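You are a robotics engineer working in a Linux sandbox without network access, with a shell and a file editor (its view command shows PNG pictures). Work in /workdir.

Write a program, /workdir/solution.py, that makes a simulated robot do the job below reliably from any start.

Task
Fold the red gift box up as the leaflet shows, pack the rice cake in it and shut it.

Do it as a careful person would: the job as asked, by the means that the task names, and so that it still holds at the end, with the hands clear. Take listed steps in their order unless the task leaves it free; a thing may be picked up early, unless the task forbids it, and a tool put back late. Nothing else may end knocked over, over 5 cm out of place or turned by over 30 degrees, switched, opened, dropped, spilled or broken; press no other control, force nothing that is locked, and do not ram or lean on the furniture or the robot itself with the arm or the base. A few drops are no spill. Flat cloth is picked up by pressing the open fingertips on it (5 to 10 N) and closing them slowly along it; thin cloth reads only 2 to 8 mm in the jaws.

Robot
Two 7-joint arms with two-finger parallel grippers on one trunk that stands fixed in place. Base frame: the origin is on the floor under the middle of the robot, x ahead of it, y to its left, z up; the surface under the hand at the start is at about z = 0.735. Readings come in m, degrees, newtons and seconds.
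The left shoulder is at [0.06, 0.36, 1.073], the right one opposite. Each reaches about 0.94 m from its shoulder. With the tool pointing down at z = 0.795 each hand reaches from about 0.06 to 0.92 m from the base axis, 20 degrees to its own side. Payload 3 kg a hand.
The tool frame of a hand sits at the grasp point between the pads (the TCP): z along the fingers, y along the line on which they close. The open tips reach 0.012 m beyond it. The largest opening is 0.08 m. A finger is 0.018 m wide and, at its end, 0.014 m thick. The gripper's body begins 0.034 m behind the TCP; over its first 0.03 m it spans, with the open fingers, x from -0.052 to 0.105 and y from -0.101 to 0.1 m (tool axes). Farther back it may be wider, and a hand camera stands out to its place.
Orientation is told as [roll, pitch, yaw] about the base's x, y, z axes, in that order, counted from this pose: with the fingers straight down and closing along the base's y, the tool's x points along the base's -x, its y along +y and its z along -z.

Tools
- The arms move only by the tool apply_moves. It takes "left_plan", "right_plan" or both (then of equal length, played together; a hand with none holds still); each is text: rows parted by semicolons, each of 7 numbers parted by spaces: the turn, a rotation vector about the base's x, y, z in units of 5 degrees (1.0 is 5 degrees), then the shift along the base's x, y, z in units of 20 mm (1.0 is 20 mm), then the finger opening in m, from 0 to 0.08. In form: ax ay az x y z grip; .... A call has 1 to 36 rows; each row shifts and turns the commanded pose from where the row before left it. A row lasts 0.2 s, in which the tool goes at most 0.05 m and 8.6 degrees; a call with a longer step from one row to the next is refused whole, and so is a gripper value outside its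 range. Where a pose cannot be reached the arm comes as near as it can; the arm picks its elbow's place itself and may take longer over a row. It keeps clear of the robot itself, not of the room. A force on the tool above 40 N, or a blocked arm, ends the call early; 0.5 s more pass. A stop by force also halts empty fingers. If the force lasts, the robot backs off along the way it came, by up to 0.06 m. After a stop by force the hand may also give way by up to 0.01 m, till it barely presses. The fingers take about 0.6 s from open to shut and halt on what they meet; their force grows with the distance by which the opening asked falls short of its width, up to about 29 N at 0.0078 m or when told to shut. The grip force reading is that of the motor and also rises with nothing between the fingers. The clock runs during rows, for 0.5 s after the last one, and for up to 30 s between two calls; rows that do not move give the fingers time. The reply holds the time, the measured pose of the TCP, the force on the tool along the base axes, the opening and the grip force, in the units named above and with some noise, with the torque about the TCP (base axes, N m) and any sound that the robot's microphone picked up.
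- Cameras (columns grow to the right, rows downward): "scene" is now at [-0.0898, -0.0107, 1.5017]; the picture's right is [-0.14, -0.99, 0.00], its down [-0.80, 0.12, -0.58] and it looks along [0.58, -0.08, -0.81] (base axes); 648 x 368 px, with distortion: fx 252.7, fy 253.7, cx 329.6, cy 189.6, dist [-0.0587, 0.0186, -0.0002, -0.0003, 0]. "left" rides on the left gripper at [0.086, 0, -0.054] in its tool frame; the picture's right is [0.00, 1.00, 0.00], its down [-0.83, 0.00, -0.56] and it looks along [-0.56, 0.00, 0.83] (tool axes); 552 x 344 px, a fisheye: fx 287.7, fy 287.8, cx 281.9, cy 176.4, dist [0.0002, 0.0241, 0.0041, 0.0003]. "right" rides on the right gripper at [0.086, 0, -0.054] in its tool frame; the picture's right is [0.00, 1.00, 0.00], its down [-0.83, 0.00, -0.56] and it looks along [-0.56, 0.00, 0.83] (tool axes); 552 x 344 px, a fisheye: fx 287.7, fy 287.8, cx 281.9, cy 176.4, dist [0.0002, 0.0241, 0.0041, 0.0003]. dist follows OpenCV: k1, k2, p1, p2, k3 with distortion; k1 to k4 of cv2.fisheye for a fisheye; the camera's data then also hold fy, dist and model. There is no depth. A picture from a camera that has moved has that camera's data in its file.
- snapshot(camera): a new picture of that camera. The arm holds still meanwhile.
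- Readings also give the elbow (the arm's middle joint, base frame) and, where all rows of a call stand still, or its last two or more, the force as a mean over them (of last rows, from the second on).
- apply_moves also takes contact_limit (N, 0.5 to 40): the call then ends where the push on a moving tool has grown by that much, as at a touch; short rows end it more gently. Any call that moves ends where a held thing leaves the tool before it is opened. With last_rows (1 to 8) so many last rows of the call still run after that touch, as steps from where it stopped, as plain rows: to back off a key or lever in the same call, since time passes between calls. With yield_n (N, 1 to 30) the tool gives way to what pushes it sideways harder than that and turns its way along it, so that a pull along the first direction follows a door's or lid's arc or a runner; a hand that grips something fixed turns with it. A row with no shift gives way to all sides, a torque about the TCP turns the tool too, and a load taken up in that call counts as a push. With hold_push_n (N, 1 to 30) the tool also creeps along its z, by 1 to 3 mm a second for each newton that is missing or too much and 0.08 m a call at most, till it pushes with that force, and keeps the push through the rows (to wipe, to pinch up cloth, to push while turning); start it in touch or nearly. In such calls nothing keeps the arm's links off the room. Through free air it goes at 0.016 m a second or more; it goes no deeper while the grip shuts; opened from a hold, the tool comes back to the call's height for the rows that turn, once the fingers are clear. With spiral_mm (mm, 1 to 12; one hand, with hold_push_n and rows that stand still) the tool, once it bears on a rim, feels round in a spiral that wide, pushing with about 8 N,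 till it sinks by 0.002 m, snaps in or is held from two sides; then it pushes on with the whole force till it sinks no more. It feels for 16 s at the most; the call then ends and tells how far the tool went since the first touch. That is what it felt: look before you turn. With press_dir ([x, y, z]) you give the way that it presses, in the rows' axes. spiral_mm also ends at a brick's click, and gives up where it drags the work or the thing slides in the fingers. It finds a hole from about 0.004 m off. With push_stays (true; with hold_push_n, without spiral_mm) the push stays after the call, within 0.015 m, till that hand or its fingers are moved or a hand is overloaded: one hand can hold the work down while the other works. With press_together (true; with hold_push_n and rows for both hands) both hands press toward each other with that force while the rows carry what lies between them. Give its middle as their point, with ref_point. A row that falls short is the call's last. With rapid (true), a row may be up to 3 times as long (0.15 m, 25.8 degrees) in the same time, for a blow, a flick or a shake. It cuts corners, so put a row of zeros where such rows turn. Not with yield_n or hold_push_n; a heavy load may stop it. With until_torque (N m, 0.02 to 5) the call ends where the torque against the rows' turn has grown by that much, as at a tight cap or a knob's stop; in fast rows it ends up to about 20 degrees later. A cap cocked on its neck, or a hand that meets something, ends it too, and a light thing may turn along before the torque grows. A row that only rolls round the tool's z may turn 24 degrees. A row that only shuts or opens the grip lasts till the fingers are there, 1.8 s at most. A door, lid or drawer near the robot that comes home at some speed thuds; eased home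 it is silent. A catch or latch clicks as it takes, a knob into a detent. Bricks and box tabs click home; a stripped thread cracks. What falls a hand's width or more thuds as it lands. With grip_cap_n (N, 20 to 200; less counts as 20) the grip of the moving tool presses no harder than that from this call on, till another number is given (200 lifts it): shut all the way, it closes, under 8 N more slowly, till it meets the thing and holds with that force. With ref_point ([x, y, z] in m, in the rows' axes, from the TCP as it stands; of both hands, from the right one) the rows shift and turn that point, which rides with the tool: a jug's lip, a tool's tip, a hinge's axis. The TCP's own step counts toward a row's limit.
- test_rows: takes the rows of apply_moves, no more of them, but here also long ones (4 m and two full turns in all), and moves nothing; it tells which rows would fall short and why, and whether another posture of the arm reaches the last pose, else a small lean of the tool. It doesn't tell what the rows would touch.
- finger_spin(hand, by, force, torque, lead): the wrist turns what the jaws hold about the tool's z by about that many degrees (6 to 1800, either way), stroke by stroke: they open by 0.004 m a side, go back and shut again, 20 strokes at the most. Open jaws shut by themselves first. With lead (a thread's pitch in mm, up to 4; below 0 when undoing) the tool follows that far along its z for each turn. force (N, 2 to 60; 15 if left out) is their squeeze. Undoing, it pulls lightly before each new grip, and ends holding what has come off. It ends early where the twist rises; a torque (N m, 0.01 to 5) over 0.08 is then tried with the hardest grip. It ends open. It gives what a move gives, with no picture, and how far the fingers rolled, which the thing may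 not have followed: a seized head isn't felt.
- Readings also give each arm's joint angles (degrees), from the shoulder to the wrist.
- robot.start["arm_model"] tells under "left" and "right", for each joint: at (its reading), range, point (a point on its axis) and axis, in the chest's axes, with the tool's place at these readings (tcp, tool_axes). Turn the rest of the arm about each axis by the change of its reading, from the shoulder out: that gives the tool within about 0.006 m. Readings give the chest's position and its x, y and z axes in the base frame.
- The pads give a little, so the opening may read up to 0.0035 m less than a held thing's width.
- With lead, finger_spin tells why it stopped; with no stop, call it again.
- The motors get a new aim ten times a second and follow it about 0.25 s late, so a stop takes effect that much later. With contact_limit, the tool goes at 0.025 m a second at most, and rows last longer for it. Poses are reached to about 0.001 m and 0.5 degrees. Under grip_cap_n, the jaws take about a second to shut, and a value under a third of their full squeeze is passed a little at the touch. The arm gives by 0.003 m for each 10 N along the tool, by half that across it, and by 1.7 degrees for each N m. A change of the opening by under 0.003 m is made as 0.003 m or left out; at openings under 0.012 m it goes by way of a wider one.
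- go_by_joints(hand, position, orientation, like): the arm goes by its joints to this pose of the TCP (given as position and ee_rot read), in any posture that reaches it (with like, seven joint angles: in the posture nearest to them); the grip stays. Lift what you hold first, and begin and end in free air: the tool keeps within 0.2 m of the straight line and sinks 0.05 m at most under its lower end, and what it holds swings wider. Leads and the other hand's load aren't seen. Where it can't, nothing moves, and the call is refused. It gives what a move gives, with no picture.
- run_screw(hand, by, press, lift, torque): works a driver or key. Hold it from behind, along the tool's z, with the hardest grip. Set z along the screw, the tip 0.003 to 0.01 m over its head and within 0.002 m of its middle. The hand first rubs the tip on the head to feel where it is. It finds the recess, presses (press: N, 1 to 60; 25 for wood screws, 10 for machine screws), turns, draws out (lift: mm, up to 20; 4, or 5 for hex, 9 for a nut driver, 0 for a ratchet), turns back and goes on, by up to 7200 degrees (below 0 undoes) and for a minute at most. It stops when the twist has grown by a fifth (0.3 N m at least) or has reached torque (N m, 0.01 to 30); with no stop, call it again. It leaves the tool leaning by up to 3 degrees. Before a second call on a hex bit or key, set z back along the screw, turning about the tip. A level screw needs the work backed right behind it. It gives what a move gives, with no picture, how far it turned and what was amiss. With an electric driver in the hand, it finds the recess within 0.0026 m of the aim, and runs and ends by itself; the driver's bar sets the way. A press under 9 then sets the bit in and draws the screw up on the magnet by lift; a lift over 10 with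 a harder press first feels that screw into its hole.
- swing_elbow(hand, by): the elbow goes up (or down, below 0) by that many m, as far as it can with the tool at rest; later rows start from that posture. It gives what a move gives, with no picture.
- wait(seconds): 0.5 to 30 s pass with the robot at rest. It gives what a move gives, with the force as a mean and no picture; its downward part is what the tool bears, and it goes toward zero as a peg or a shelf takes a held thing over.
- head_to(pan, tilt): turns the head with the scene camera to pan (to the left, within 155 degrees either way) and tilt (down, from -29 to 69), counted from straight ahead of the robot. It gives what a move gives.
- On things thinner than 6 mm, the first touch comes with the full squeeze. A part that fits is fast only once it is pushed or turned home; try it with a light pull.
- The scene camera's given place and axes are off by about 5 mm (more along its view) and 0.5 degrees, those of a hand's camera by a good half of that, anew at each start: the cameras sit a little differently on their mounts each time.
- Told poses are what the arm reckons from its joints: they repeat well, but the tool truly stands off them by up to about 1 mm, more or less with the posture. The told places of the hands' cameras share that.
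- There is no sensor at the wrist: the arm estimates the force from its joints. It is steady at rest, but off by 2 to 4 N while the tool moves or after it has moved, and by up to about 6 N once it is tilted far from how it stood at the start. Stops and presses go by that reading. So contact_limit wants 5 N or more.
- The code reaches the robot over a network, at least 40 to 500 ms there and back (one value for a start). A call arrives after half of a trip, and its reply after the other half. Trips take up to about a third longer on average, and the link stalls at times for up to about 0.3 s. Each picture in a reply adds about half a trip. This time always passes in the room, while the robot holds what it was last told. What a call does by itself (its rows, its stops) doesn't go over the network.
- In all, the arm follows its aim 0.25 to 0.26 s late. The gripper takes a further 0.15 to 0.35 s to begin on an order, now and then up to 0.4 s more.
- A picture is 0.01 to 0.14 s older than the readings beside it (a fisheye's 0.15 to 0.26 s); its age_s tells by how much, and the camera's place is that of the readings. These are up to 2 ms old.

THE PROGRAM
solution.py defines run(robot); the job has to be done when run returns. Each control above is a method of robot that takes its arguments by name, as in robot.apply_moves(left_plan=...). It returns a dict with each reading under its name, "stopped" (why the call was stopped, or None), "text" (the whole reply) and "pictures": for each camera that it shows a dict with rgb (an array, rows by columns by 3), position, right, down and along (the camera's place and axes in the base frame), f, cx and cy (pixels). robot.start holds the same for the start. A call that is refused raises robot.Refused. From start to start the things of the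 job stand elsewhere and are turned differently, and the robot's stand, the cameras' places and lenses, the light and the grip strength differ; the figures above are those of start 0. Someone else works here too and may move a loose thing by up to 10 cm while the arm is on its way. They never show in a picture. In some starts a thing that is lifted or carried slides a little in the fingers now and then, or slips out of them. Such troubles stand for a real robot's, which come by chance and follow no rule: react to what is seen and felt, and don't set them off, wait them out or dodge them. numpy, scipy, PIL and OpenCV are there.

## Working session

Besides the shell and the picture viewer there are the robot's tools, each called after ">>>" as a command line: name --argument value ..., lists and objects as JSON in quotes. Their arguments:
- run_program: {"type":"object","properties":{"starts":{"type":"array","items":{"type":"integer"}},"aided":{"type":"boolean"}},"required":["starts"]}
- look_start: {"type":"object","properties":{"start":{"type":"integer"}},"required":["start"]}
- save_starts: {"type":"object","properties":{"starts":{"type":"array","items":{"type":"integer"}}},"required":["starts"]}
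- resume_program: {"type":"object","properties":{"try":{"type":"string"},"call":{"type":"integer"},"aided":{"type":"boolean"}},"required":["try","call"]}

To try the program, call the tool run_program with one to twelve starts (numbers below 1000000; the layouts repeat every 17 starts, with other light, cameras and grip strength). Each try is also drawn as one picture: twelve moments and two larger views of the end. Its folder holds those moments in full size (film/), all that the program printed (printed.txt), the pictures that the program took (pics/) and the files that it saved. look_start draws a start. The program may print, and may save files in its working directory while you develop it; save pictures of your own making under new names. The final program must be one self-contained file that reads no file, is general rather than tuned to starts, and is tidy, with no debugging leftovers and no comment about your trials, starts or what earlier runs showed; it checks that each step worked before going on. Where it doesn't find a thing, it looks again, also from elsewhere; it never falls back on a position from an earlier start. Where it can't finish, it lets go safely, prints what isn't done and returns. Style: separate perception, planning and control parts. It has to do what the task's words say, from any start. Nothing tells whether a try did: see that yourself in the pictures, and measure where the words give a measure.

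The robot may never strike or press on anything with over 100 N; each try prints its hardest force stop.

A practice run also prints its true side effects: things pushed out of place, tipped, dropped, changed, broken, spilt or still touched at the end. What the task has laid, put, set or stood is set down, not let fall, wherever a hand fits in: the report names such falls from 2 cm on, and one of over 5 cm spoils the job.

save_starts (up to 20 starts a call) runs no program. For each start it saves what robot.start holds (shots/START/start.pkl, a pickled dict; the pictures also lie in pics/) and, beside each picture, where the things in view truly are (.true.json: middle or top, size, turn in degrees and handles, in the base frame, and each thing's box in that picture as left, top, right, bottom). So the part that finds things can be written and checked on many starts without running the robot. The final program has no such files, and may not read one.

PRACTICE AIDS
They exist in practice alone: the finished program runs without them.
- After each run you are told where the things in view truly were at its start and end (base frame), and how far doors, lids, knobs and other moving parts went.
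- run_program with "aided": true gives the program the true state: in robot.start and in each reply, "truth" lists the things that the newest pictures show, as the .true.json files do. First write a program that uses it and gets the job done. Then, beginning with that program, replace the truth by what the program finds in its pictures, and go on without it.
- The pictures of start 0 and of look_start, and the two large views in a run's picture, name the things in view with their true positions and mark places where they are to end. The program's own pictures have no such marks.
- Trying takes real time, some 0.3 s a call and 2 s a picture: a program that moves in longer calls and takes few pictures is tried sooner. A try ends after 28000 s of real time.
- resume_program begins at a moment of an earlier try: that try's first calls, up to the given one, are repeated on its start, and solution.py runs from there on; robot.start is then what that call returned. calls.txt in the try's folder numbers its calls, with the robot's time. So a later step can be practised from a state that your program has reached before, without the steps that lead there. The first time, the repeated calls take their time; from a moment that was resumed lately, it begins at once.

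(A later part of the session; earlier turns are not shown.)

```bash
cd /workdir; cat src/a_control.py
```

```text
"""Fold the gift box as its leaflet shows, pack the rice cake and shut the lid.

Lengths are in mm and angles in degrees unless they go to the robot. Work is planned in the box
frame: origin on the board under the middle of the box floor, u toward the lid, v to the left, z up.
"""
import contextlib
import re
from collections import namedtuple

import cv2
import numpy as np
from scipy import ndimage
from scipy.spatial.transform import Rotation

HANDS = ("left", "right")
FINGERS_DOWN = np.diag([-1.0, 1.0, -1.0])
TIP = 12.2  # how far the fingertips reach beyond the TCP

Pose = namedtuple("Pose", "point axes gap")


class Trouble(Exception):
    """A step did not go as planned."""


def turn(axis, angle):
    return Rotation.from_euler(axis, angle, degrees=True).as_matrix()


def cos_sin(angle):
    return np.cos(np.radians(angle)), np.sin(np.radians(angle))


def steps(start, end, size=12):
    return np.linspace(start, end, int(np.ceil(abs(end - start) / size)) + 1)


def angle_between(axes, other):
    return np.degrees(np.arccos(np.clip((np.trace(axes @ other.T) - 1) / 2, -1, 1)))


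class Frame:
    """A level frame on the board. Mirrored, it swaps left and right, hands included."""

    def __init__(self, origin, yaw, side=1):
        self.origin, self.yaw, self.side = np.array(origin, float), yaw, side
        self.flip = np.diag([1.0, side, 1.0])
        self.axes = turn("z", yaw) @ self.flip

    def mirrored(self, side=-1):
        return Frame(self.origin, self.yaw, self.side * side)

    def moved(self, u=0.0, v=0.0, z=0.0, yaw=0.0):
        return Frame(self.to_base((u, v, z)), self.yaw + self.side * yaw, self.side)

    def to_base(self, points):
        return np.asarray(points, float) @ self.axes.T + self.origin

    def from_base(self, points):
        return (np.asarray(points, float) - self.origin) @ self.axes

    def hand(self, name):
        return name if self.side > 0 else HANDS[name == "left"]

    def pose_to_base(self, pose):
        return Pose(self.to_base(pose.point), self.axes @ pose.axes @ self.flip, pose.gap)

    def pose_from_base(self, pose):
        return Pose(self.from_base(pose.point), self.axes.T @ pose.axes @ self.flip, pose.gap)


# ---------------------------------------------------------------------------------------------
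# Control
# ---------------------------------------------------------------------------------------------

FAST, BRISK, FOLD, SLOW = 45, 22, 10, 4  # mm a row
ROW_TURN, CALL_ROWS = 8.3, 36

Beat = namedtuple("Beat", "step rows ways free")


def beat(step=FAST, rows=1, **ways):
    """One stretch that both hands play together; each way is a pose or a list of poses."""
    return Beat(step, rows, {hand: [way] if isinstance(way, Pose) else list(way) for hand, way in ways.items()}, False)


def fly(**ways):
    """A first beat through free air, on which an arm may take up another posture."""
    return beat(**ways)._replace(free=True)


def tilt_and_twist(axes):
    rotation = Rotation.from_matrix(axes @ FINGERS_DOWN)
    _, _, z, w = rotation.as_quat()
    twist = (2 * np.arctan2(z, w) + np.pi) % (2 * np.pi) - np.pi
    return np.append((rotation * Rotation.from_euler("z", -twist)).as_rotvec()[:2], twist)


def blend(start, end, share):
    """A pose between two others; the hand never twists the far way round, where the wrist's range ends."""
    x, y, twist = (1 - share) * tilt_and_twist(start.axes) + share * tilt_and_twist(end.axes)
    axes = (Rotation.from_rotvec([x, y, 0]) * Rotation.from_euler("z", twist)).as_matrix() @ FINGERS_DOWN
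    return Pose(start.point + share * (end.point - start.point), axes, end.gap)


def refined(way):
    return [way[0]] + [blend(a, b, share) for a, b in zip(way, way[1:])
                       for share in np.linspace(0, 1, 2 + int(angle_between(a.axes, b.axes) / 20))[1:]]


def rows_along(way, step):
    """How many rows it takes to reach each pose of a way from its first."""
    legs = [max(np.linalg.norm(b.point - a.point) / step, angle_between(a.axes, b.axes) / ROW_TURN, 1e-6)
            for a, b in zip(way, way[1:])]
    return np.concatenate([[0], np.cumsum(legs)])


def sample(way, marks, count):
    poses = []
    for mark in np.linspace(0, marks[-1], count + 1)[1:]:
        leg = min(np.searchsorted(marks, mark - 1e-9), len(way) - 1)
        poses.append(blend(way[leg - 1], way[leg], (mark - marks[leg - 1]) / (marks[leg] - marks[leg - 1])))
    return poses


def row_text(start, end):
    swing = Rotation.from_matrix(end.axes @ start.axes.T).as_rotvec(degrees=True)
    numbers = [*swing / 5, *(end.point - start.point) / 20, end.gap / 1000]
    return " ".join(f"{number:.5f}" for number in numbers)


class Arm:
    """Kinematics of one arm, for many postures at once."""

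    def __init__(self, start, hand):
        model, chest = start["arm_model"][hand], np.array(start["chest position"])
        to_base = np.array(start["chest axes"]).T
        self.home, self.limits = np.radians(model["at"]), np.radians(model["range"]).T
        self.points = (np.array(model["point"]) @ to_base.T + chest) * 1000
        self.axes = np.array(model["axis"]) @ to_base.T
        self.axes /= np.linalg.norm(self.axes, axis=1, keepdims=True)
        self.tcp = (to_base @ model["tcp"] + chest) * 1000
        self.tool = to_base @ np.array(model["tool_axes"]).T
        self.outward = 1 if hand == "left" else -1

    def forward(self, joints):
        """The joints' points and axes, the TCP and the tool's axes."""
        swing, shift = np.eye(3) + np.zeros((len(joints), 3, 3)), np.zeros((len(joints), 3))
        points, axes = [], []
        for point, axis, angle in zip(self.points, self.axes, (joints - self.home).T):
            points.append(swing @ point + shift)
            axes.append(swing @ axis)
            swing = swing @ Rotation.from_rotvec(angle[:, None] * axis).as_matrix()
            shift = points[-1] - swing @ point
        return np.stack(points, 1), np.stack(axes, 1), swing @ self.tcp + shift, swing @ self.tool

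    def reach(self, pose, joints, rounds, plane=None):
        """Least-motion steps toward the pose, as the controller takes them; a plane's normal also places the elbow."""
        for _ in range(rounds):
            points, axes, tcp, tool = self.forward(joints)
            error = np.hstack([(pose.point - tcp) / 300, Rotation.from_matrix(pose.axes @ tool.transpose(0, 2, 1)).as_rotvec()])
            rates = np.dstack([np.cross(axes, tcp[:, None] - points) / 300, axes])
            if plane is not None:
                lift = np.einsum("njk,nk->nj", np.cross(axes, points[:, 3:4] - points), plane) * (np.arange(7) < 3)
                error = np.column_stack([error, np.einsum("nk,nk->n", points[:, 0] - points[:, 3], plane) / 300])
                rates = np.dstack([rates, lift / 300])
            gram = rates.transpose(0, 2, 1) @ rates + 1e-4 * np.eye(error.shape[1])
            step = (rates @ np.linalg.solve(gram, error[..., None]))[..., 0]
            joints = joints + step / np.maximum(1, np.abs(step).max(1, keepdims=True) / 0.3)
        return joints, np.linalg.norm(error, axis=1)

    def swivel_axes(self, wrist):
        """The outward and upward directions across the line from the shoulder to the wrist."""
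        along = wrist - self.points[0]
        level = np.cross([0, 0, 1], along)
        up = np.cross(along, level)
        return self.outward * level / np.linalg.norm(level, axis=-1, keepdims=True), up / np.linalg.norm(up, axis=-1, keepdims=True)

    def swivel(self, joints):
        """How far the elbow is swung outward from upright."""
        points = self.forward(joints)[0]
        out, up = (((points[:, 3] - points[:, 0]) * axis).sum(1) for axis in self.swivel_axes(points[:, 4]))
        return np.degrees(np.arctan2(out, up))

    def swung(self, pose, joints, swivel):
        """The postures with the tool still at the pose and the elbow swung to the given angles, which must be near."""
        out, up = self.swivel_axes(self.forward(joints)[0][:, 4])
        c, s = cos_sin(np.reshape(swivel, (-1, 1)))
        return self.reach(pose, joints, 4, c * out - s * up)[0]

    def swings(self, pose, joints):
        """For each posture, itself and those to which the elbow can be swung without meeting a limit or flipping the wrist."""
        found = [joints]
        for step in (-10, 10):
            now = joints
            for _ in range(7):
                swivel = self.swivel(now) + step
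                then = self.swung(pose, now, swivel)
                free = (self.room(then) > np.minimum(0.5, self.room(now))) & (np.abs(then - now).max(1) < 0.5)
                now = np.where((free & (np.abs(swivel - 55) < np.maximum(40, np.abs(swivel - step - 55))))[:, None], then, now)
                found.append(now)
        return np.stack(found, 1)

    def elbow_out(self, pose):
        """A posture for the pose from which the elbow can be swung without passing over the shoulder."""
        heading = -self.outward * np.degrees(np.arctan2(*(pose.point - self.points[0])[1::-1]))
        joints = self.reach(pose, np.radians([[heading - 60, 45, 80, 130, -45, 65, 0]]), 30)[0]
        for swivel in steps(self.swivel(joints)[0], 20):
            joints = self.swung(pose, joints, swivel)
        joints[:, 6] = (joints[:, 6] - self.limits[0, 6]) % (2 * np.pi) + self.limits[0, 6]
        return joints

    def room(self, joints):
        """The least distance of a joint from its limit, or of the wrist from lying straight, in tens of degrees."""
        low, high = self.limits
        return np.degrees(np.minimum(np.minimum(joints - low, high - joints).min(1), joints[:, 5])) / 10

    def follow(self, joints, poses):
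        """Where each posture ends after the poses, and its ease on the way: from 1 on, it has room and keeps the elbow out."""
        ease = np.full(len(joints), np.inf)
        for pose in poses:
            before, (joints, error) = joints, self.reach(pose, joints, 3)
            ease = np.min([ease, self.room(joints), 3 - error / 0.004, 3.2 - np.degrees(np.abs(joints - before)).max(1) / 10,
                           self.swivel(joints) / 12], axis=0)
        return joints, ease


class Arms:
    """Plays planned beats on the robot and keeps track of where both hands were sent."""

    def __init__(self, robot):
        self.robot, self.reply = robot, robot.start
        self.arm = {hand: Arm(robot.start, hand) for hand in HANDS}
        self.aim = {hand: self.measured(hand) for hand in HANDS}
        self.heard = ""

    def call(self, control, **arguments):
        try:
            self.reply = {**self.reply, **getattr(self.robot, control)(**arguments)}
        except self.robot.Refused as refusal:
            raise Trouble(str(refusal)) from refusal
        self.heard += self.reply["text"].partition("heard:")[2]
        return self.reply

    def measured(self, hand):
        axes = Rotation.from_euler("xyz", self.reply[hand + "_ee_rot"], degrees=True).as_matrix() @ FINGERS_DOWN
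        return Pose(np.array(self.reply[hand + "_position"]) * 1000, axes, float(np.clip(self.gap(hand), 0, 80)))

    def gap(self, hand):
        return self.reply[hand + "_finger_gap"] * 1000

    def grip(self, hand):
        return self.reply[hand + "_grip_force"]

    def pinches(self, hand):
        """Whether the jaws, told to shut, have card between them."""
        return self.aim[hand].gap == 0 and 1.5 < self.gap(hand) < 13

    def force(self, hand):
        return np.array(self.reply[hand + "_force"])

    def joints(self, hand):
        return np.radians([self.reply[hand + "_joint angles"]])

    def aimed(self, frame):
        return {hand: frame.pose_from_base(self.aim[frame.hand(hand)]) for hand in HANDS}

    def settle(self, hand):
        """Takes the hand's pose as its aim, which is what the controller does at a stop and at a release."""
        self.aim[hand] = self.measured(hand)._replace(gap=self.aim[hand].gap)

    def tracks(self, frame, beats):
        """The pose of each hand after every row, beginning with the one it starts from."""
        tracks = {hand: [self.aim[hand]] for hand in HANDS}
        for step, least, ways, _ in beats:
            ways = {frame.hand(hand): refined([tracks[frame.hand(hand)][-1]] + [frame.pose_to_base(pose) for pose in way])
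                    for hand, way in ways.items()}
            marks = {hand: rows_along(way, step) for hand, way in ways.items()}
            count = max([least] + [int(np.ceil(mark[-1] - 0.01)) for mark in marks.values()])
            for hand, track in tracks.items():
                track += sample(ways[hand], marks[hand], count) if hand in ways else [track[-1]] * count
        return tracks

    def play(self, frame, beats, later=(), **options):
        """Later beats are not played, but the elbows are placed to suit them too."""
        free = beats[0].free
        flight = len(self.tracks(frame, beats[:1])["left"]) if free and len(beats) + len(later) > 1 else 0
        hands = {frame.hand(hand) for each in (*beats, *later) for hand in each.ways}
        tracks = self.tracks(frame, [*beats, *later])
        whole = all([self.place_elbow(hand, tracks[hand], 1 if free else 0.3, flight) for hand in sorted(hands)])
        for hand in map(frame.hand, beats[0].ways if free else ()):
            if np.linalg.norm(self.force(hand)) < 7:
                self.settle(hand)
        self.send(self.tracks(frame, beats if whole else beats[:1]), options)
        if not whole:
            tracks = self.tracks(frame, [*beats[1:], *later])
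            for hand in sorted(hands):
                self.place_elbow(hand, tracks[hand], 1, 0)
            self.send(self.tracks(frame, beats[1:]), options)

    def place_elbow(self, hand, track, enough, flight):
        """Swings the elbow, with the tool at rest, to where the arm follows the track best.

        Tells whether that will do, or another swing is due after the first poses of the track, the flight.
        """
        arm, joints = self.arm[hand], self.joints(hand)
        if track[-1] is track[0] or arm.swivel(joints)[0] < 4 or arm.follow(joints, track[1:])[1][0] >= enough:
            return True
        postures = arm.swings(track[0], joints)[0]
        ease, whole = arm.follow(postures, track)[1], True
        if flight and ease.max() < 1:
            landed, first = arm.follow(postures, track[:flight])
            second = arm.follow(arm.swings(track[flight - 1], landed).reshape(-1, 7), track[flight - 1:])[1]
            in_two = np.minimum(first, second.reshape(len(postures), -1).max(1))
            if in_two.max() > ease.max() + 0.2:
                ease, whole = in_two, False
        rise = arm.forward(postures)[0][:, 3, 2] - arm.forward(joints)[0][0, 3, 2]
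        best = np.argmax(np.minimum(ease, 1.8) + 0.2 * (np.abs(rise) < 1) - arm.swivel(postures) / 400)
        if abs(rise[best]) >= 1:
            self.call("swing_elbow", hand=hand, by=float(rise[best]) / 1000)
            self.settle(hand)
        return whole

    def send(self, tracks, options):
        """Card that gives way in the jaws is reported as a thing lost, and a hand that presses may be stopped by a jolt:
        the rows go on after the first kind of stop, and once after the second.
        """
        jolts = 0
        while len(tracks["left"]) > 1:
            parts = {hand: track[:CALL_ROWS + 1] for hand, track in tracks.items()}
            moving = [hand for hand, part in parts.items() if part[-1] is not part[0]] or HANDS
            self.call("apply_moves", **options, **{hand + "_plan": ";".join(map(row_text, parts[hand], parts[hand][1:])) for hand in moving})
            stop = self.reply["stopped"] or ""
            self.aim = {hand: part[-1] for hand, part in parts.items()}
            if not stop and "out of reach" not in self.reply["text"]:
                tracks = {hand: track[CALL_ROWS:] for hand, track in tracks.items()}
                continue
            rows = min([len(parts["left"]) - 1] + [int(row) for row in re.findall(r"row (\d+)", stop)])
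            self.aim = {hand: self.measured(hand)._replace(gap=parts[hand][rows].gap) for hand in HANDS}
            jolts += "held thing left" not in stop
            if not stop or jolts > 1 or "contact_limit" in options:
                raise Trouble(stop or "a hand fell short")
            reached = rows - np.argmin([sum(np.linalg.norm(parts[hand][row].point - self.aim[hand].point) for hand in moving).round()
                                        for row in range(rows, 0, -1)])
            tracks = {hand: [self.aim[hand]] + [blend(self.aim[hand], track[reached], share) for share in (1 / 3, 2 / 3)] + track[reached:]
                      for hand, track in tracks.items()}

    def spread_elbows(self):
        for hand, pose in self.aim.items():
            angles = Rotation.from_matrix(pose.axes @ FINGERS_DOWN).as_euler("xyz", degrees=True)
            self.call("go_by_joints", hand=hand, position=list(pose.point / 1000), orientation=list(angles),
                      like=list(np.degrees(self.arm[hand].elbow_out(pose)[0])))
```

```bash
cd /workdir; cat src/b_perception.py
```

```text
# ---------------------------------------------------------------------------------------------
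# Perception
# ---------------------------------------------------------------------------------------------

TABLE_TOP, BOARD = 735.0, 9.0  # the table's height, the board's thickness
CARD = 2.8
EDGE_WORTH = 30
HALF_WIDTH, HALF_LENGTH, WALL, LID = 46.5, 98.3, 59.0, 89.8
CAKE_SIZE = np.array([142.0, 43.0, 41.0])
CAKE_GRIP_HEIGHT = 6  # the jaws take the cake this far above its middle

Panel = namedtuple("Panel", "parent pivot axis outline")
Box = namedtuple("Box", "frame angles")
Cake = namedtuple("Cake", "centre yaw pitch")


def blank_panels():
    """The flat blank, parents first. Each outline's last and first corners bound its crease; a positive angle folds it up."""
    def across(half):
        return half + [(u, -v) for u, v in half[::-1]]
    panels = {
        "floor": Panel(None, None, None, across([(-HALF_WIDTH, HALF_LENGTH), (HALF_WIDTH, HALF_LENGTH)])),
        "front wall": Panel("floor", (-HALF_WIDTH, 0), (0, 1), across([(-HALF_WIDTH, 95), (-105, 95), (-105, 10), (-95.5, 5)])),
        "back wall": Panel("floor", (HALF_WIDTH, 0), (0, -1), across([(HALF_WIDTH, 95), (105.3, 95)])),
        "lid": Panel("back wall", (105.3, 0), (0, -1), across([(105.3, 87), (195.1, 87)])),
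        "tuck flap": Panel("lid", (195.1, 0), (0, -1), across([(195.1, 82), (225, 82), (234, 80), (241, 75), (245.3, 67), (246.4, 59)])),
    }
    ear = [(49.5, 95), (49.5, 132), (52.5, 136), (86.5, 136), (102.2, 111), (102.2, 95)]
    for hand, side in zip(HANDS, (1, -1)):
        for name, parent, outline in (
                ("front ear", "front wall", [(-u, v) for u, v in ear]),
                ("back ear", "back wall", ear),
                ("lid wing", "lid", [(108, 87), (110, 99), (116, 110), (125, 120), (135.5, 129), (148, 135.5), (170, 135.5), (187.3, 87)]),
                ("outer wall", "floor", [(46.4, HALF_LENGTH), (47.6, 157.4), (-47.6, 157.4), (-46.4, HALF_LENGTH)]),
                ("wall top", f"{hand} outer wall", [(43.2, 157.4), (43.2, 164.2), (-43.2, 164.2), (-43.2, 157.4)]),
                ("inner wall", f"{hand} wall top", [(43, 164.2), (40.5, 221.5), (-40.5, 221.5), (-43, 164.2)])):
            panels[f"{hand} {name}"] = Panel(parent, (0, side * outline[0][1]), (side, 0), [(u, side * v) for u, v in outline])
    return panels


PANELS = blank_panels()
CREASES = list(PANELS)[1:]
FLAT = dict.fromkeys(CREASES, 0.0)


class Rim:
    """Points along the outlines of all panels of the flat blank."""

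    def __init__(self):
        rows = []
        for owner, panel in enumerate(PANELS.values()):
            corners = np.array(panel.outline, float)
            for a, b in zip(corners, np.roll(corners, -1, 0)):
                along = (b - a) / np.linalg.norm(b - a)
                outward = np.array([along[1], -along[0]]) * np.sign(cv2.contourArea(corners.astype(np.float32), True))
                for index, point in enumerate(np.linspace(a, b, int(np.linalg.norm(b - a) / 6) + 2, endpoint=False)):
                    beyond = tuple(point + 0.5 * outward)
                    joined = [max(owner, number) for number, other in enumerate(PANELS.values())
                              if cv2.pointPolygonTest(np.float32(other.outline), beyond, False) >= 0]
                    rows.append((*point, 0, *along, 0, *outward, 0, owner, max(joined, default=0), index > 0))
        rows = np.array(rows)
        self.points, self.along, self.outward = rows[:, 0:3], rows[:, 3:6], rows[:, 6:9]
        self.owner, self.joint, self.straight = rows[:, 9].astype(int), rows[:, 10].astype(int), rows[:, 11] > 0
        self.cut = self.joint == 0
        self.splits = np.flatnonzero(np.diff(self.owner)) + 1
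        lines = {"floor": set()}
        for name in CREASES:
            lines[name] = lines[PANELS[name].parent] | {name}
        self.moved_by = np.array([[crease in line for crease in CREASES] for line in lines.values()])[self.owner]


RIM = Rim()


class Shape:
    """The panels of a box where they stand in the base frame."""

    def __init__(self, box):
        placed = {"floor": (box.frame.axes, box.frame.to_base((0, 0, CARD / 2)))}
        self.creases = []
        for name in CREASES:
            panel = PANELS[name]
            (axes, origin), pivot, axis = placed[panel.parent], np.array([*panel.pivot, 0.0]), np.array([*panel.axis, 0.0])
            folded = axes @ cv2.Rodrigues(axis * np.radians(box.angles[name]))[0]
            placed[name] = folded, origin + axes @ pivot - folded @ pivot
            self.creases.append((origin + axes @ pivot, axes @ axis))
        self.axes, self.origins = (np.array(part) for part in zip(*placed.values()))
        self.normals = self.axes[RIM.owner, :, 2]
        self.middle = self.turned(RIM.points) + self.origins[RIM.owner]
        mitres = np.tan(np.radians([0, *(min(box.angles[name], 100) for name in CREASES)]) / 2)[RIM.joint, None]
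        self.inward = (self.normals - mitres * self.turned(RIM.outward)) * CARD / 2

    def turned(self, vectors):
        return np.einsum("nij,nj->ni", self.axes[RIM.owner], vectors)

    def faces(self, place):
        """The rim points on those sides of the card that face a camera."""
        return self.middle + self.inward * np.sign(((place - self.middle) * self.normals).sum(1, keepdims=True))

    def hidden(self, place, points, owners):
        """Which points lie behind another panel."""
        hidden = np.zeros(len(points), bool)
        for index, (panel, axes, origin) in enumerate(zip(PANELS.values(), self.axes, self.origins)):
            eye, ends = (place - origin) @ axes, (points - origin) @ axes
            behind = np.flatnonzero((ends[:, 2] * np.sign(eye[2]) < 0) & (owners != index))
            spots = eye[:2] + (ends[behind, :2] - eye[:2]) * (eye[2] / (eye[2] - ends[behind, 2:]))
            corners = cv2.convexHull(np.float32(panel.outline))[:, 0]
            sides, offsets = np.roll(corners, -1, 0) - corners, spots[:, None] - corners
            hidden[behind] |= (sides[:, 0] * offsets[..., 1] > sides[:, 1] * offsets[..., 0]).all(1)
        return hidden


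class View:
    """A picture, sorted into colours, with its camera. The mount is that camera's error: a shift and a turn in its own axes."""

    def __init__(self, picture, mount):
        self.picture, self.mount = picture, mount
        self.told = np.array([picture[axis] for axis in ("right", "down", "along")])
        r, g, b = cv2.split(cv2.GaussianBlur(np.float32(picture["rgb"]), (0, 0), 0.6))
        self.tone = g - 0.47 * r
        self.red = (self.tone < 0) & (r > 14)
        self.green = (g > 0.92 * r) & (b < 0.74 * g) & (g > 14)
        self.wood = (self.tone > 0) & (b < 0.8 * g) & (r > 14) & ~self.green
        self.pale = self.wood & (g > 0.68 * r)
        self.leaf = cv2.morphologyEx(np.uint8(self.green), cv2.MORPH_CLOSE, cv2.getStructuringElement(cv2.MORPH_ELLIPSE, (9, 9))).view(bool)

    @property
    def place(self):
        return np.array(self.picture["position"]) * 1000 + self.mount[:3] @ self.told

    def project(self, points):
        picture, k = self.picture, self.picture["dist"]
        x, y, z = np.moveaxis((points - self.place) @ self.told.T @ cv2.Rodrigues(self.mount[3:])[0], -1, 0)
        if picture.get("model") == "fisheye":
            radius = np.hypot(x, y) + 1e-9
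            angle = np.arctan2(radius, z)
            scale = angle * np.polyval([*k[3::-1], 1], angle ** 2) / radius
            x, y = x * scale, y * scale
        else:
            x, y = x / np.maximum(z, 1), y / np.maximum(z, 1)
            square = x * x + y * y
            scale = np.polyval([k[4], k[1], k[0], 1], square) + 2 * k[2] * y + 2 * k[3] * x
            x, y = x * scale + k[3] * square, y * scale + k[2] * square
        return np.clip(np.stack([picture["f"] * x + picture["cx"], picture["fy"] * y + picture["cy"]], -1), -3000, 3000).astype(np.float32)

    def read(self, layer, points):
        """A layer of the picture at a grid of points; zero outside it."""
        return cv2.remap(np.float32(layer), self.project(points), None, cv2.INTER_LINEAR)

    @property
    def pixel_area(self):
        """Of a pixel a little over the board, in square mm."""
        return (max(self.place[2] - TABLE_TOP - 30, 120) / self.picture["f"]) ** 2

    def mask(self, polygons):
        mask = np.zeros(self.red.shape, np.uint8)
        for polygon in polygons:
            cv2.fillPoly(mask, [np.int32(polygon * 16)], 1, shift=4)
        return mask

    def within(self, layer, points):
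        """The sum of a layer over the convex outline of the points, in square mm."""
        outline = cv2.convexHull(self.project(points))[:, 0]
        low, high = np.int32(outline.min(0)).clip(0), np.int32(outline.max(0) + 2).clip(0)
        patch = layer[low[1]:high[1], low[0]:high[0]]
        if not patch.size:
            return 0.0
        mask = cv2.fillConvexPoly(np.zeros(np.multiply(patch.shape, 4), np.uint8), np.int32((outline - low + 0.375) * 64), 255, shift=4)
        share = cv2.resize(mask, patch.shape[::-1], interpolation=cv2.INTER_AREA) / 255
        return (share * patch).sum() * (np.linalg.norm(points.mean(0) - self.place) / self.picture["f"]) ** 2

    def covered(self, shape):
        return self.mask(np.split(self.project(shape.faces(self.place)), RIM.splits))

    def edges(self, shape, reach):
        """Looks across the card's edges in sight for where red gives way to wood, or to the tan of a cut edge.

        Gives the rim points that were found, their places, the directions across, how far out the edges lie and how surely.
        """
        faces, outward = shape.faces(self.place), shape.turned(RIM.outward)
        distance = np.linalg.norm(faces - self.place, axis=1)
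        rays, pixel = (faces - self.place) / distance[:, None], distance / self.picture["f"]
        across = np.cross(shape.turned(RIM.along), rays)
        slant = np.linalg.norm(across, axis=1)
        across *= (np.sign((across * outward).sum(1)) / (slant + 1e-9))[:, None]
        beyond = faces + across * np.maximum(2.0, 2 * pixel)[:, None]
        bare = self.read(self.covered(shape), beyond[None])[0] < 0.1
        cut_shows = RIM.cut & ((outward * rays).sum(1) * CARD < -1.2 * pixel)
        chosen = np.flatnonzero(RIM.straight & (bare | cut_shows) & (distance > 35) & (slant > 0.3) & (np.abs((shape.normals * rays).sum(1)) > 0.12))
        chosen = chosen[~shape.hidden(self.place, faces[chosen], RIM.owner[chosen])]
        step = np.maximum(0.8 * pixel[chosen], reach / 12)
        offsets = step[:, None] * np.arange(-14, 15)
        lines = faces[chosen, None] + offsets[..., None] * across[chosen, None]
        tone, red, wood = (self.read(layer, lines) if len(chosen) else offsets for layer in (self.tone, self.red, self.wood))
        rise = tone[:, 2:] - tone[:, :-2]
        peaks = (rise[:, 1:-1] >= rise[:, :-2]) & (rise[:, 1:-1] > rise[:, 2:]) & (red[:, :-4] > 0.6) & (wood[:, 4:] > 0.6)
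        nearness = 1 - (offsets[:, 2:-2] / np.maximum(reach, 2.5 * step)[:, None]) ** 2
        merit = np.where(peaks, np.sqrt(np.maximum(rise[:, 1:-1], 0)) * nearness, 0)
        found = np.flatnonzero(merit.max(1) > 0)
        best = merit[found].argmax(1)
        before, peak, after = (rise[found, best + index] for index in range(3))
        offset = offsets[found, best + 2] + step[found] * (after - before) / (4 * peak - 2 * after - 2 * before)
        chosen = chosen[found]
        return chosen, faces[chosen], across[chosen], offset, np.hypot(0.7, 0.5 * pixel[chosen])


def climb(score, start, strides, rounds):
    """Pattern search: each number is moved by its stride for as long as the score rises, then the strides are halved."""
    best = np.array(start, float)
    top = score(best)
    for scale in 0.5 ** np.arange(rounds):
        rising = True
        while rising:
            rising = False
            for move in np.vstack([np.diag(strides), -np.diag(strides)]) * scale:
                while (value := score(best + move)) > top:
                    best, top, rising = best + move, value, True
    return best


def overlap(box, views):
    """How much of what the box would cover in the pictures is red, and how much is wood, in square mm."""
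    shape, areas = Shape(box), np.zeros(2)
    for view in views:
        covered = view.covered(shape).view(bool)
        areas += np.array([np.count_nonzero(covered & view.red), np.count_nonzero(covered & view.wood)]) * view.pixel_area
    return areas


def silhouette(box, views):
    red, wood = overlap(box, views)
    return red - wood


def likeness(box, views):
    """How well the silhouettes and the edges suit the pictures; an edge point that is met counts as a patch of silhouette."""
    shape = Shape(box)
    return silhouette(box, views) + EDGE_WORTH * sum(np.exp(-(view.edges(shape, 4)[3] / 2.5) ** 2).sum() for view in views)


def unexpected(box, guess):
    """What speaks against a box that differs from the one expected, in square mm of silhouette."""
    return (sum(cv2.contourArea(np.float32(PANELS[crease].outline)) * abs(box.angles[crease] - guess.angles[crease]) for crease in CREASES) / 200
            + 20 * np.linalg.norm(box.frame.origin - guess.frame.origin))


def search_creases(box, guess, creases, score):
    for crease in creases:
        options = [box._replace(angles={**box.angles, crease: angle}) for angle in guess.angles[crease] + np.arange(-96, 97, 6) if -70 <= angle <= 135]
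        box = max(options, key=lambda option: score(option) - unexpected(option, guess))
    return box


def search_place(box, views, span):
    """The place within a span of the expected one that suits the silhouettes best."""
    def score(move):
        return silhouette(box._replace(frame=box.frame.moved(move[0], move[1], yaw=move[2])), views)
    grid = np.arange(-span, span + 1, 30)
    u, v, yaw = climb(score, max(((u, v, 0) for u in grid for v in grid), key=score), (12, 12, 8), 3)
    return box._replace(frame=box.frame.moved(u, v, yaw=yaw))


def fit_box(box, views, loose=(), mounts=(), reaches=(12, 7, 4, 2.5)):
    """Moves the box, its creases and the given camera mounts so that its edges lie where the pictures show them.

    Loose creases are trusted less than the others. Also gives how many edge points agree in the end.
    """
    doubt = np.array([8, 8, 3] + [15 if crease in loose else 2 for crease in CREASES] + [3, 3, 3, 0.006, 0.006, 0.006] * len(mounts))
    change = np.concatenate([np.zeros(3 + len(CREASES)), *mounts])
    fitted = box
    for reach in reaches:
        shape, rates, errors = Shape(fitted), [], []
        pivots, axes = np.array(shape.creases).transpose(1, 0, 2)
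        for view in views:
            chosen, points, across, offset, noise = view.edges(shape, reach)
            spin = np.cross(points - fitted.frame.origin, across)[:, 2:]
            folds = (np.cross(points[:, None] - pivots, across[:, None]) * axes).sum(2) * RIM.moved_by[chosen]
            camera = -np.hstack([across @ view.told.T, np.cross(points - view.place, across) @ view.told.T])
            columns = [across @ box.frame.axes[:, :2], np.radians(spin), np.radians(folds)] + [camera * (view.mount is mount) for mount in mounts]
            rates.append(np.hstack(columns) / noise[:, None])
            errors.append(offset / noise)
        rates, errors, step = np.vstack(rates), np.concatenate(errors), np.zeros(len(change))
        for _ in range(4):
            weighted = rates.T / (1 + ((errors - rates @ step) / (0.4 * reach)) ** 2) ** 2 / 3
            step = np.linalg.solve(weighted @ rates + np.diag(doubt ** -2.0), weighted @ errors - change / doubt ** 2)
        change += step
        fitted = Box(box.frame.moved(*change[:2], yaw=change[2]), {crease: box.angles[crease] + fold for crease, fold in zip(CREASES, change[3:])})
        for mount, error in zip(mounts, change[3 + len(CREASES):].reshape(-1, 6)):
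            mount[:] = error
    return fitted, np.count_nonzero(np.abs(errors - rates @ step) < 1.5)


def locate_box(guess, views, changed):
    """The box at or near its expected place, with the changed creases measured anew; None if the pictures do not bear it out."""
    loose = [crease for crease in CREASES if crease in changed or 8 < abs(guess.angles[crease]) < 80]
    rough = search_creases(guess, guess, changed, lambda box: silhouette(box, views))
    fits = [fit_box(box, views, loose) for box in (guess, rough)]
    for span in (0, 120):
        moved = search_creases(search_place(rough, views, span), guess, changed, lambda box: silhouette(box, views))
        fits.append(fit_box(moved, views, loose))
        box = max(fits, key=lambda fit: likeness(fit[0], views) - unexpected(fit[0], guess))[0]
        box, agreeing = fit_box(search_creases(box, guess, changed, lambda box: likeness(box, views)), views, loose, reaches=(5, 3.5, 2.5))
        red, wood = overlap(box, views)
        if agreeing >= 30 and wood < 0.3 * red:
            return box
    return None


def plan_view(views, layer, frame, us, vs, z):
    """The share of the pictures that show a colour at each point of a level grid."""
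    grid = frame.to_base(np.stack(np.meshgrid(us, vs, [z], indexing="ij"), -1)[:, :, 0])
    return (sum(view.read(getattr(view, layer), grid) for view in views)
            / (sum(view.read(view.red | view.wood | view.green, grid) for view in views) + 0.01))


GROUND = Frame((0, 0, TABLE_TOP + BOARD), 0)
GROUND_GRID = np.arange(100, 1100, 5.0), np.arange(-700, 700, 5.0)


def find_blank(views):
    """Matches the flat blank's outline, turned every way, with the red on the table."""
    red = plan_view(views, "red", GROUND, *GROUND_GRID, CARD)
    matches = []
    for yaw in range(-90, 91, 5):
        pattern = np.zeros((111, 111), np.float32)
        for panel in PANELS.values():
            cv2.fillPoly(pattern, [np.int32((np.array(panel.outline) @ turn("z", yaw)[:2, :2].T / 5 + 55)[:, ::-1].round())], 1)
        _, match, _, (column, row) = cv2.minMaxLoc(cv2.matchTemplate(red, 2 * pattern - cv2.dilate(pattern, np.ones((9, 9))), cv2.TM_CCORR))
        matches.append((match / pattern.sum(), GROUND_GRID[0][row + 55], GROUND_GRID[1][column + 55], yaw))
    match, x, y, yaw = max(matches)
    return Box(GROUND.moved(x, y, yaw=yaw), FLAT) if match > 0.5 else None


BOARD_HALF = np.array([310.0, 275.0])


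def find_board(views, blank):
    """The middle of the pale board on which the blank lies."""
    us, vs = np.arange(-400, 700, 4.0), np.arange(-500, 500, 4.0)
    paleness = 2 * plan_view(views, "pale", blank, us, vs, 0) - plan_view(views, "wood", blank, us, vs, 0)
    grid = np.stack(np.meshgrid(*(np.arange(2 - half, half, 4) for half in BOARD_HALF)))

    def score(place):
        u, v = np.tensordot(turn("z", place[2])[:2, :2], grid, 1) + place[:2, None, None]
        return cv2.remap(paleness, np.float32(v - vs[0]) / 4, np.float32(u - us[0]) / 4, cv2.INTER_LINEAR).sum()
    u, v, yaw = climb(score, (BOARD_HALF[0] - 125, 0, 0), (16, 16, 4), 4)
    return blank.moved(u, v, yaw=yaw)


CAKE_HULL = np.array([(along, girth * np.cos(angle), girth * np.sin(angle)) for along, girth in ((-1, 0.7), (-0.9, 1), (0.9, 1), (1, 0.7))
                      for angle in np.arange(16) * np.pi / 8]) * CAKE_SIZE / 2


def cake_hull(cake, margin=0):
    return CAKE_HULL * (1 + 2 * margin / CAKE_SIZE) @ (turn("z", cake.yaw) @ turn("y", cake.pitch)).T + cake.centre


def resting_height(board, place, yaw):
    """A cake whose middle is off the board lies on the table, or leans on the board's edge."""
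    line = board.from_base(Frame((*place, 0), yaw).to_base([(along, 0, 0) for along in range(-60, 61, 10)]))
    off_board = (np.abs(line[:, :2]) > BOARD_HALF).any(1).mean()
    return TABLE_TOP + CAKE_SIZE[2] / 2 + (BOARD / max(1, 2 * off_board) if off_board < 1 else 0)


def fit_cake(cake, views):
    """The pose nearby whose silhouettes hold the most green and the least else.

    Also gives by how many square mm the green prevails within them, less the green that is left around them.
    """
    layers = [2 * np.float32(view.leaf) - (view.leaf | view.wood | view.red) for view in views]

    def score(pose):
        hull = cake_hull(Cake(pose[:3], *pose[3:]))
        return sum(view.within(layer, hull) for view, layer in zip(views, layers)) - 30 * (pose[2] - cake.centre[2]) ** 2 - 3 * pose[4] ** 2
    pose = climb(score, [*cake.centre, cake.yaw, cake.pitch], (4, 4, 4, 4, 4), 4)
    fitted = Cake(pose[:3], *pose[3:])
    return fitted, score(pose) - sum(view.within(view.leaf, cake_hull(fitted, 20)) - view.within(view.leaf, cake_hull(fitted, 4)) for view in views)


def find_cake(views, board, near, radius):
    """Tries the cake on every patch of green that lies within a radius of a place."""
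    frame, offsets = Frame((*near[:2], TABLE_TOP + (BOARD + CAKE_SIZE[2]) / 2), 0), np.arange(-radius - 70, radius + 70, 5.0)
    green = cv2.morphologyEx(np.uint8(plan_view(views, "green", frame, offsets, offsets, 0) > 0.55), cv2.MORPH_CLOSE, np.ones((3, 3)))
    patches, count = ndimage.label(green)
    fits = [(None, 2500)]
    for cells in (offsets[np.argwhere(patches == label + 1)] for label in range(count)):
        if 60 < len(cells) < 700 and np.linalg.norm(cells.mean(0)) < radius:
            place, along = near[:2] + cells.mean(0), np.linalg.eigh(np.cov(cells.T))[1][:, 1]
            yaw = np.degrees(np.arctan2(along[1], along[0]))
            fits.append(fit_cake(Cake(np.append(place, resting_height(board, place, yaw)), yaw, 0), views))
    return max(fits, key=lambda fit: fit[1])[0]


def find_held_cake(views, jaws):
    """The cake may have slid along the jaws."""
    return fit_cake(Cake(jaws.point + CAKE_GRIP_HEIGHT * jaws.axes[:, 2], np.degrees(np.arctan2(*jaws.axes[1::-1, 0])), 0), views)[0]


def cake_is_inside(box, views):
    """Whether green shows in the box's mouth, and none on the rim or beside the box."""
    def green(half_u, half_v, z):
        corners = box.frame.to_base([(u, v, height) for u in (-half_u, half_u) for v in (-half_v, half_v) for height in (z, WALL)])
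        return sum(view.within(view.leaf, corners) for view in views)
    inside = green(HALF_WIDTH + 6, HALF_LENGTH + 6, WALL)
    return inside > 1200 and green(HALF_WIDTH + 40, HALF_LENGTH + 40, WALL) < 1.15 * inside


class Eyes:
    """Takes pictures with all three cameras and keeps the errors of their mounts."""

    def __init__(self, arms):
        self.arms, self.mounts = arms, {camera: np.zeros(6) for camera in ("scene", *HANDS)}

    def views(self):
        return [View(self.arms.call("snapshot", camera=camera)["pictures"][camera], mount) for camera, mount in self.mounts.items()]

    def calibrate(self, blank, views):
        """Fits the flat blank and the mounts together; None if the pictures do not agree on one place."""
        blank, agreeing = fit_box(blank, views, mounts=list(self.mounts.values()), reaches=(12, 8, 5, 3, 2.5, 2.5))
        if agreeing >= 600 and all(wood <= 0.15 * red for red, wood in (overlap(blank, [view]) for view in views)):
            return blank._replace(angles=FLAT)
        for mount in self.mounts.values():
            mount[:] = 0
        return None
```

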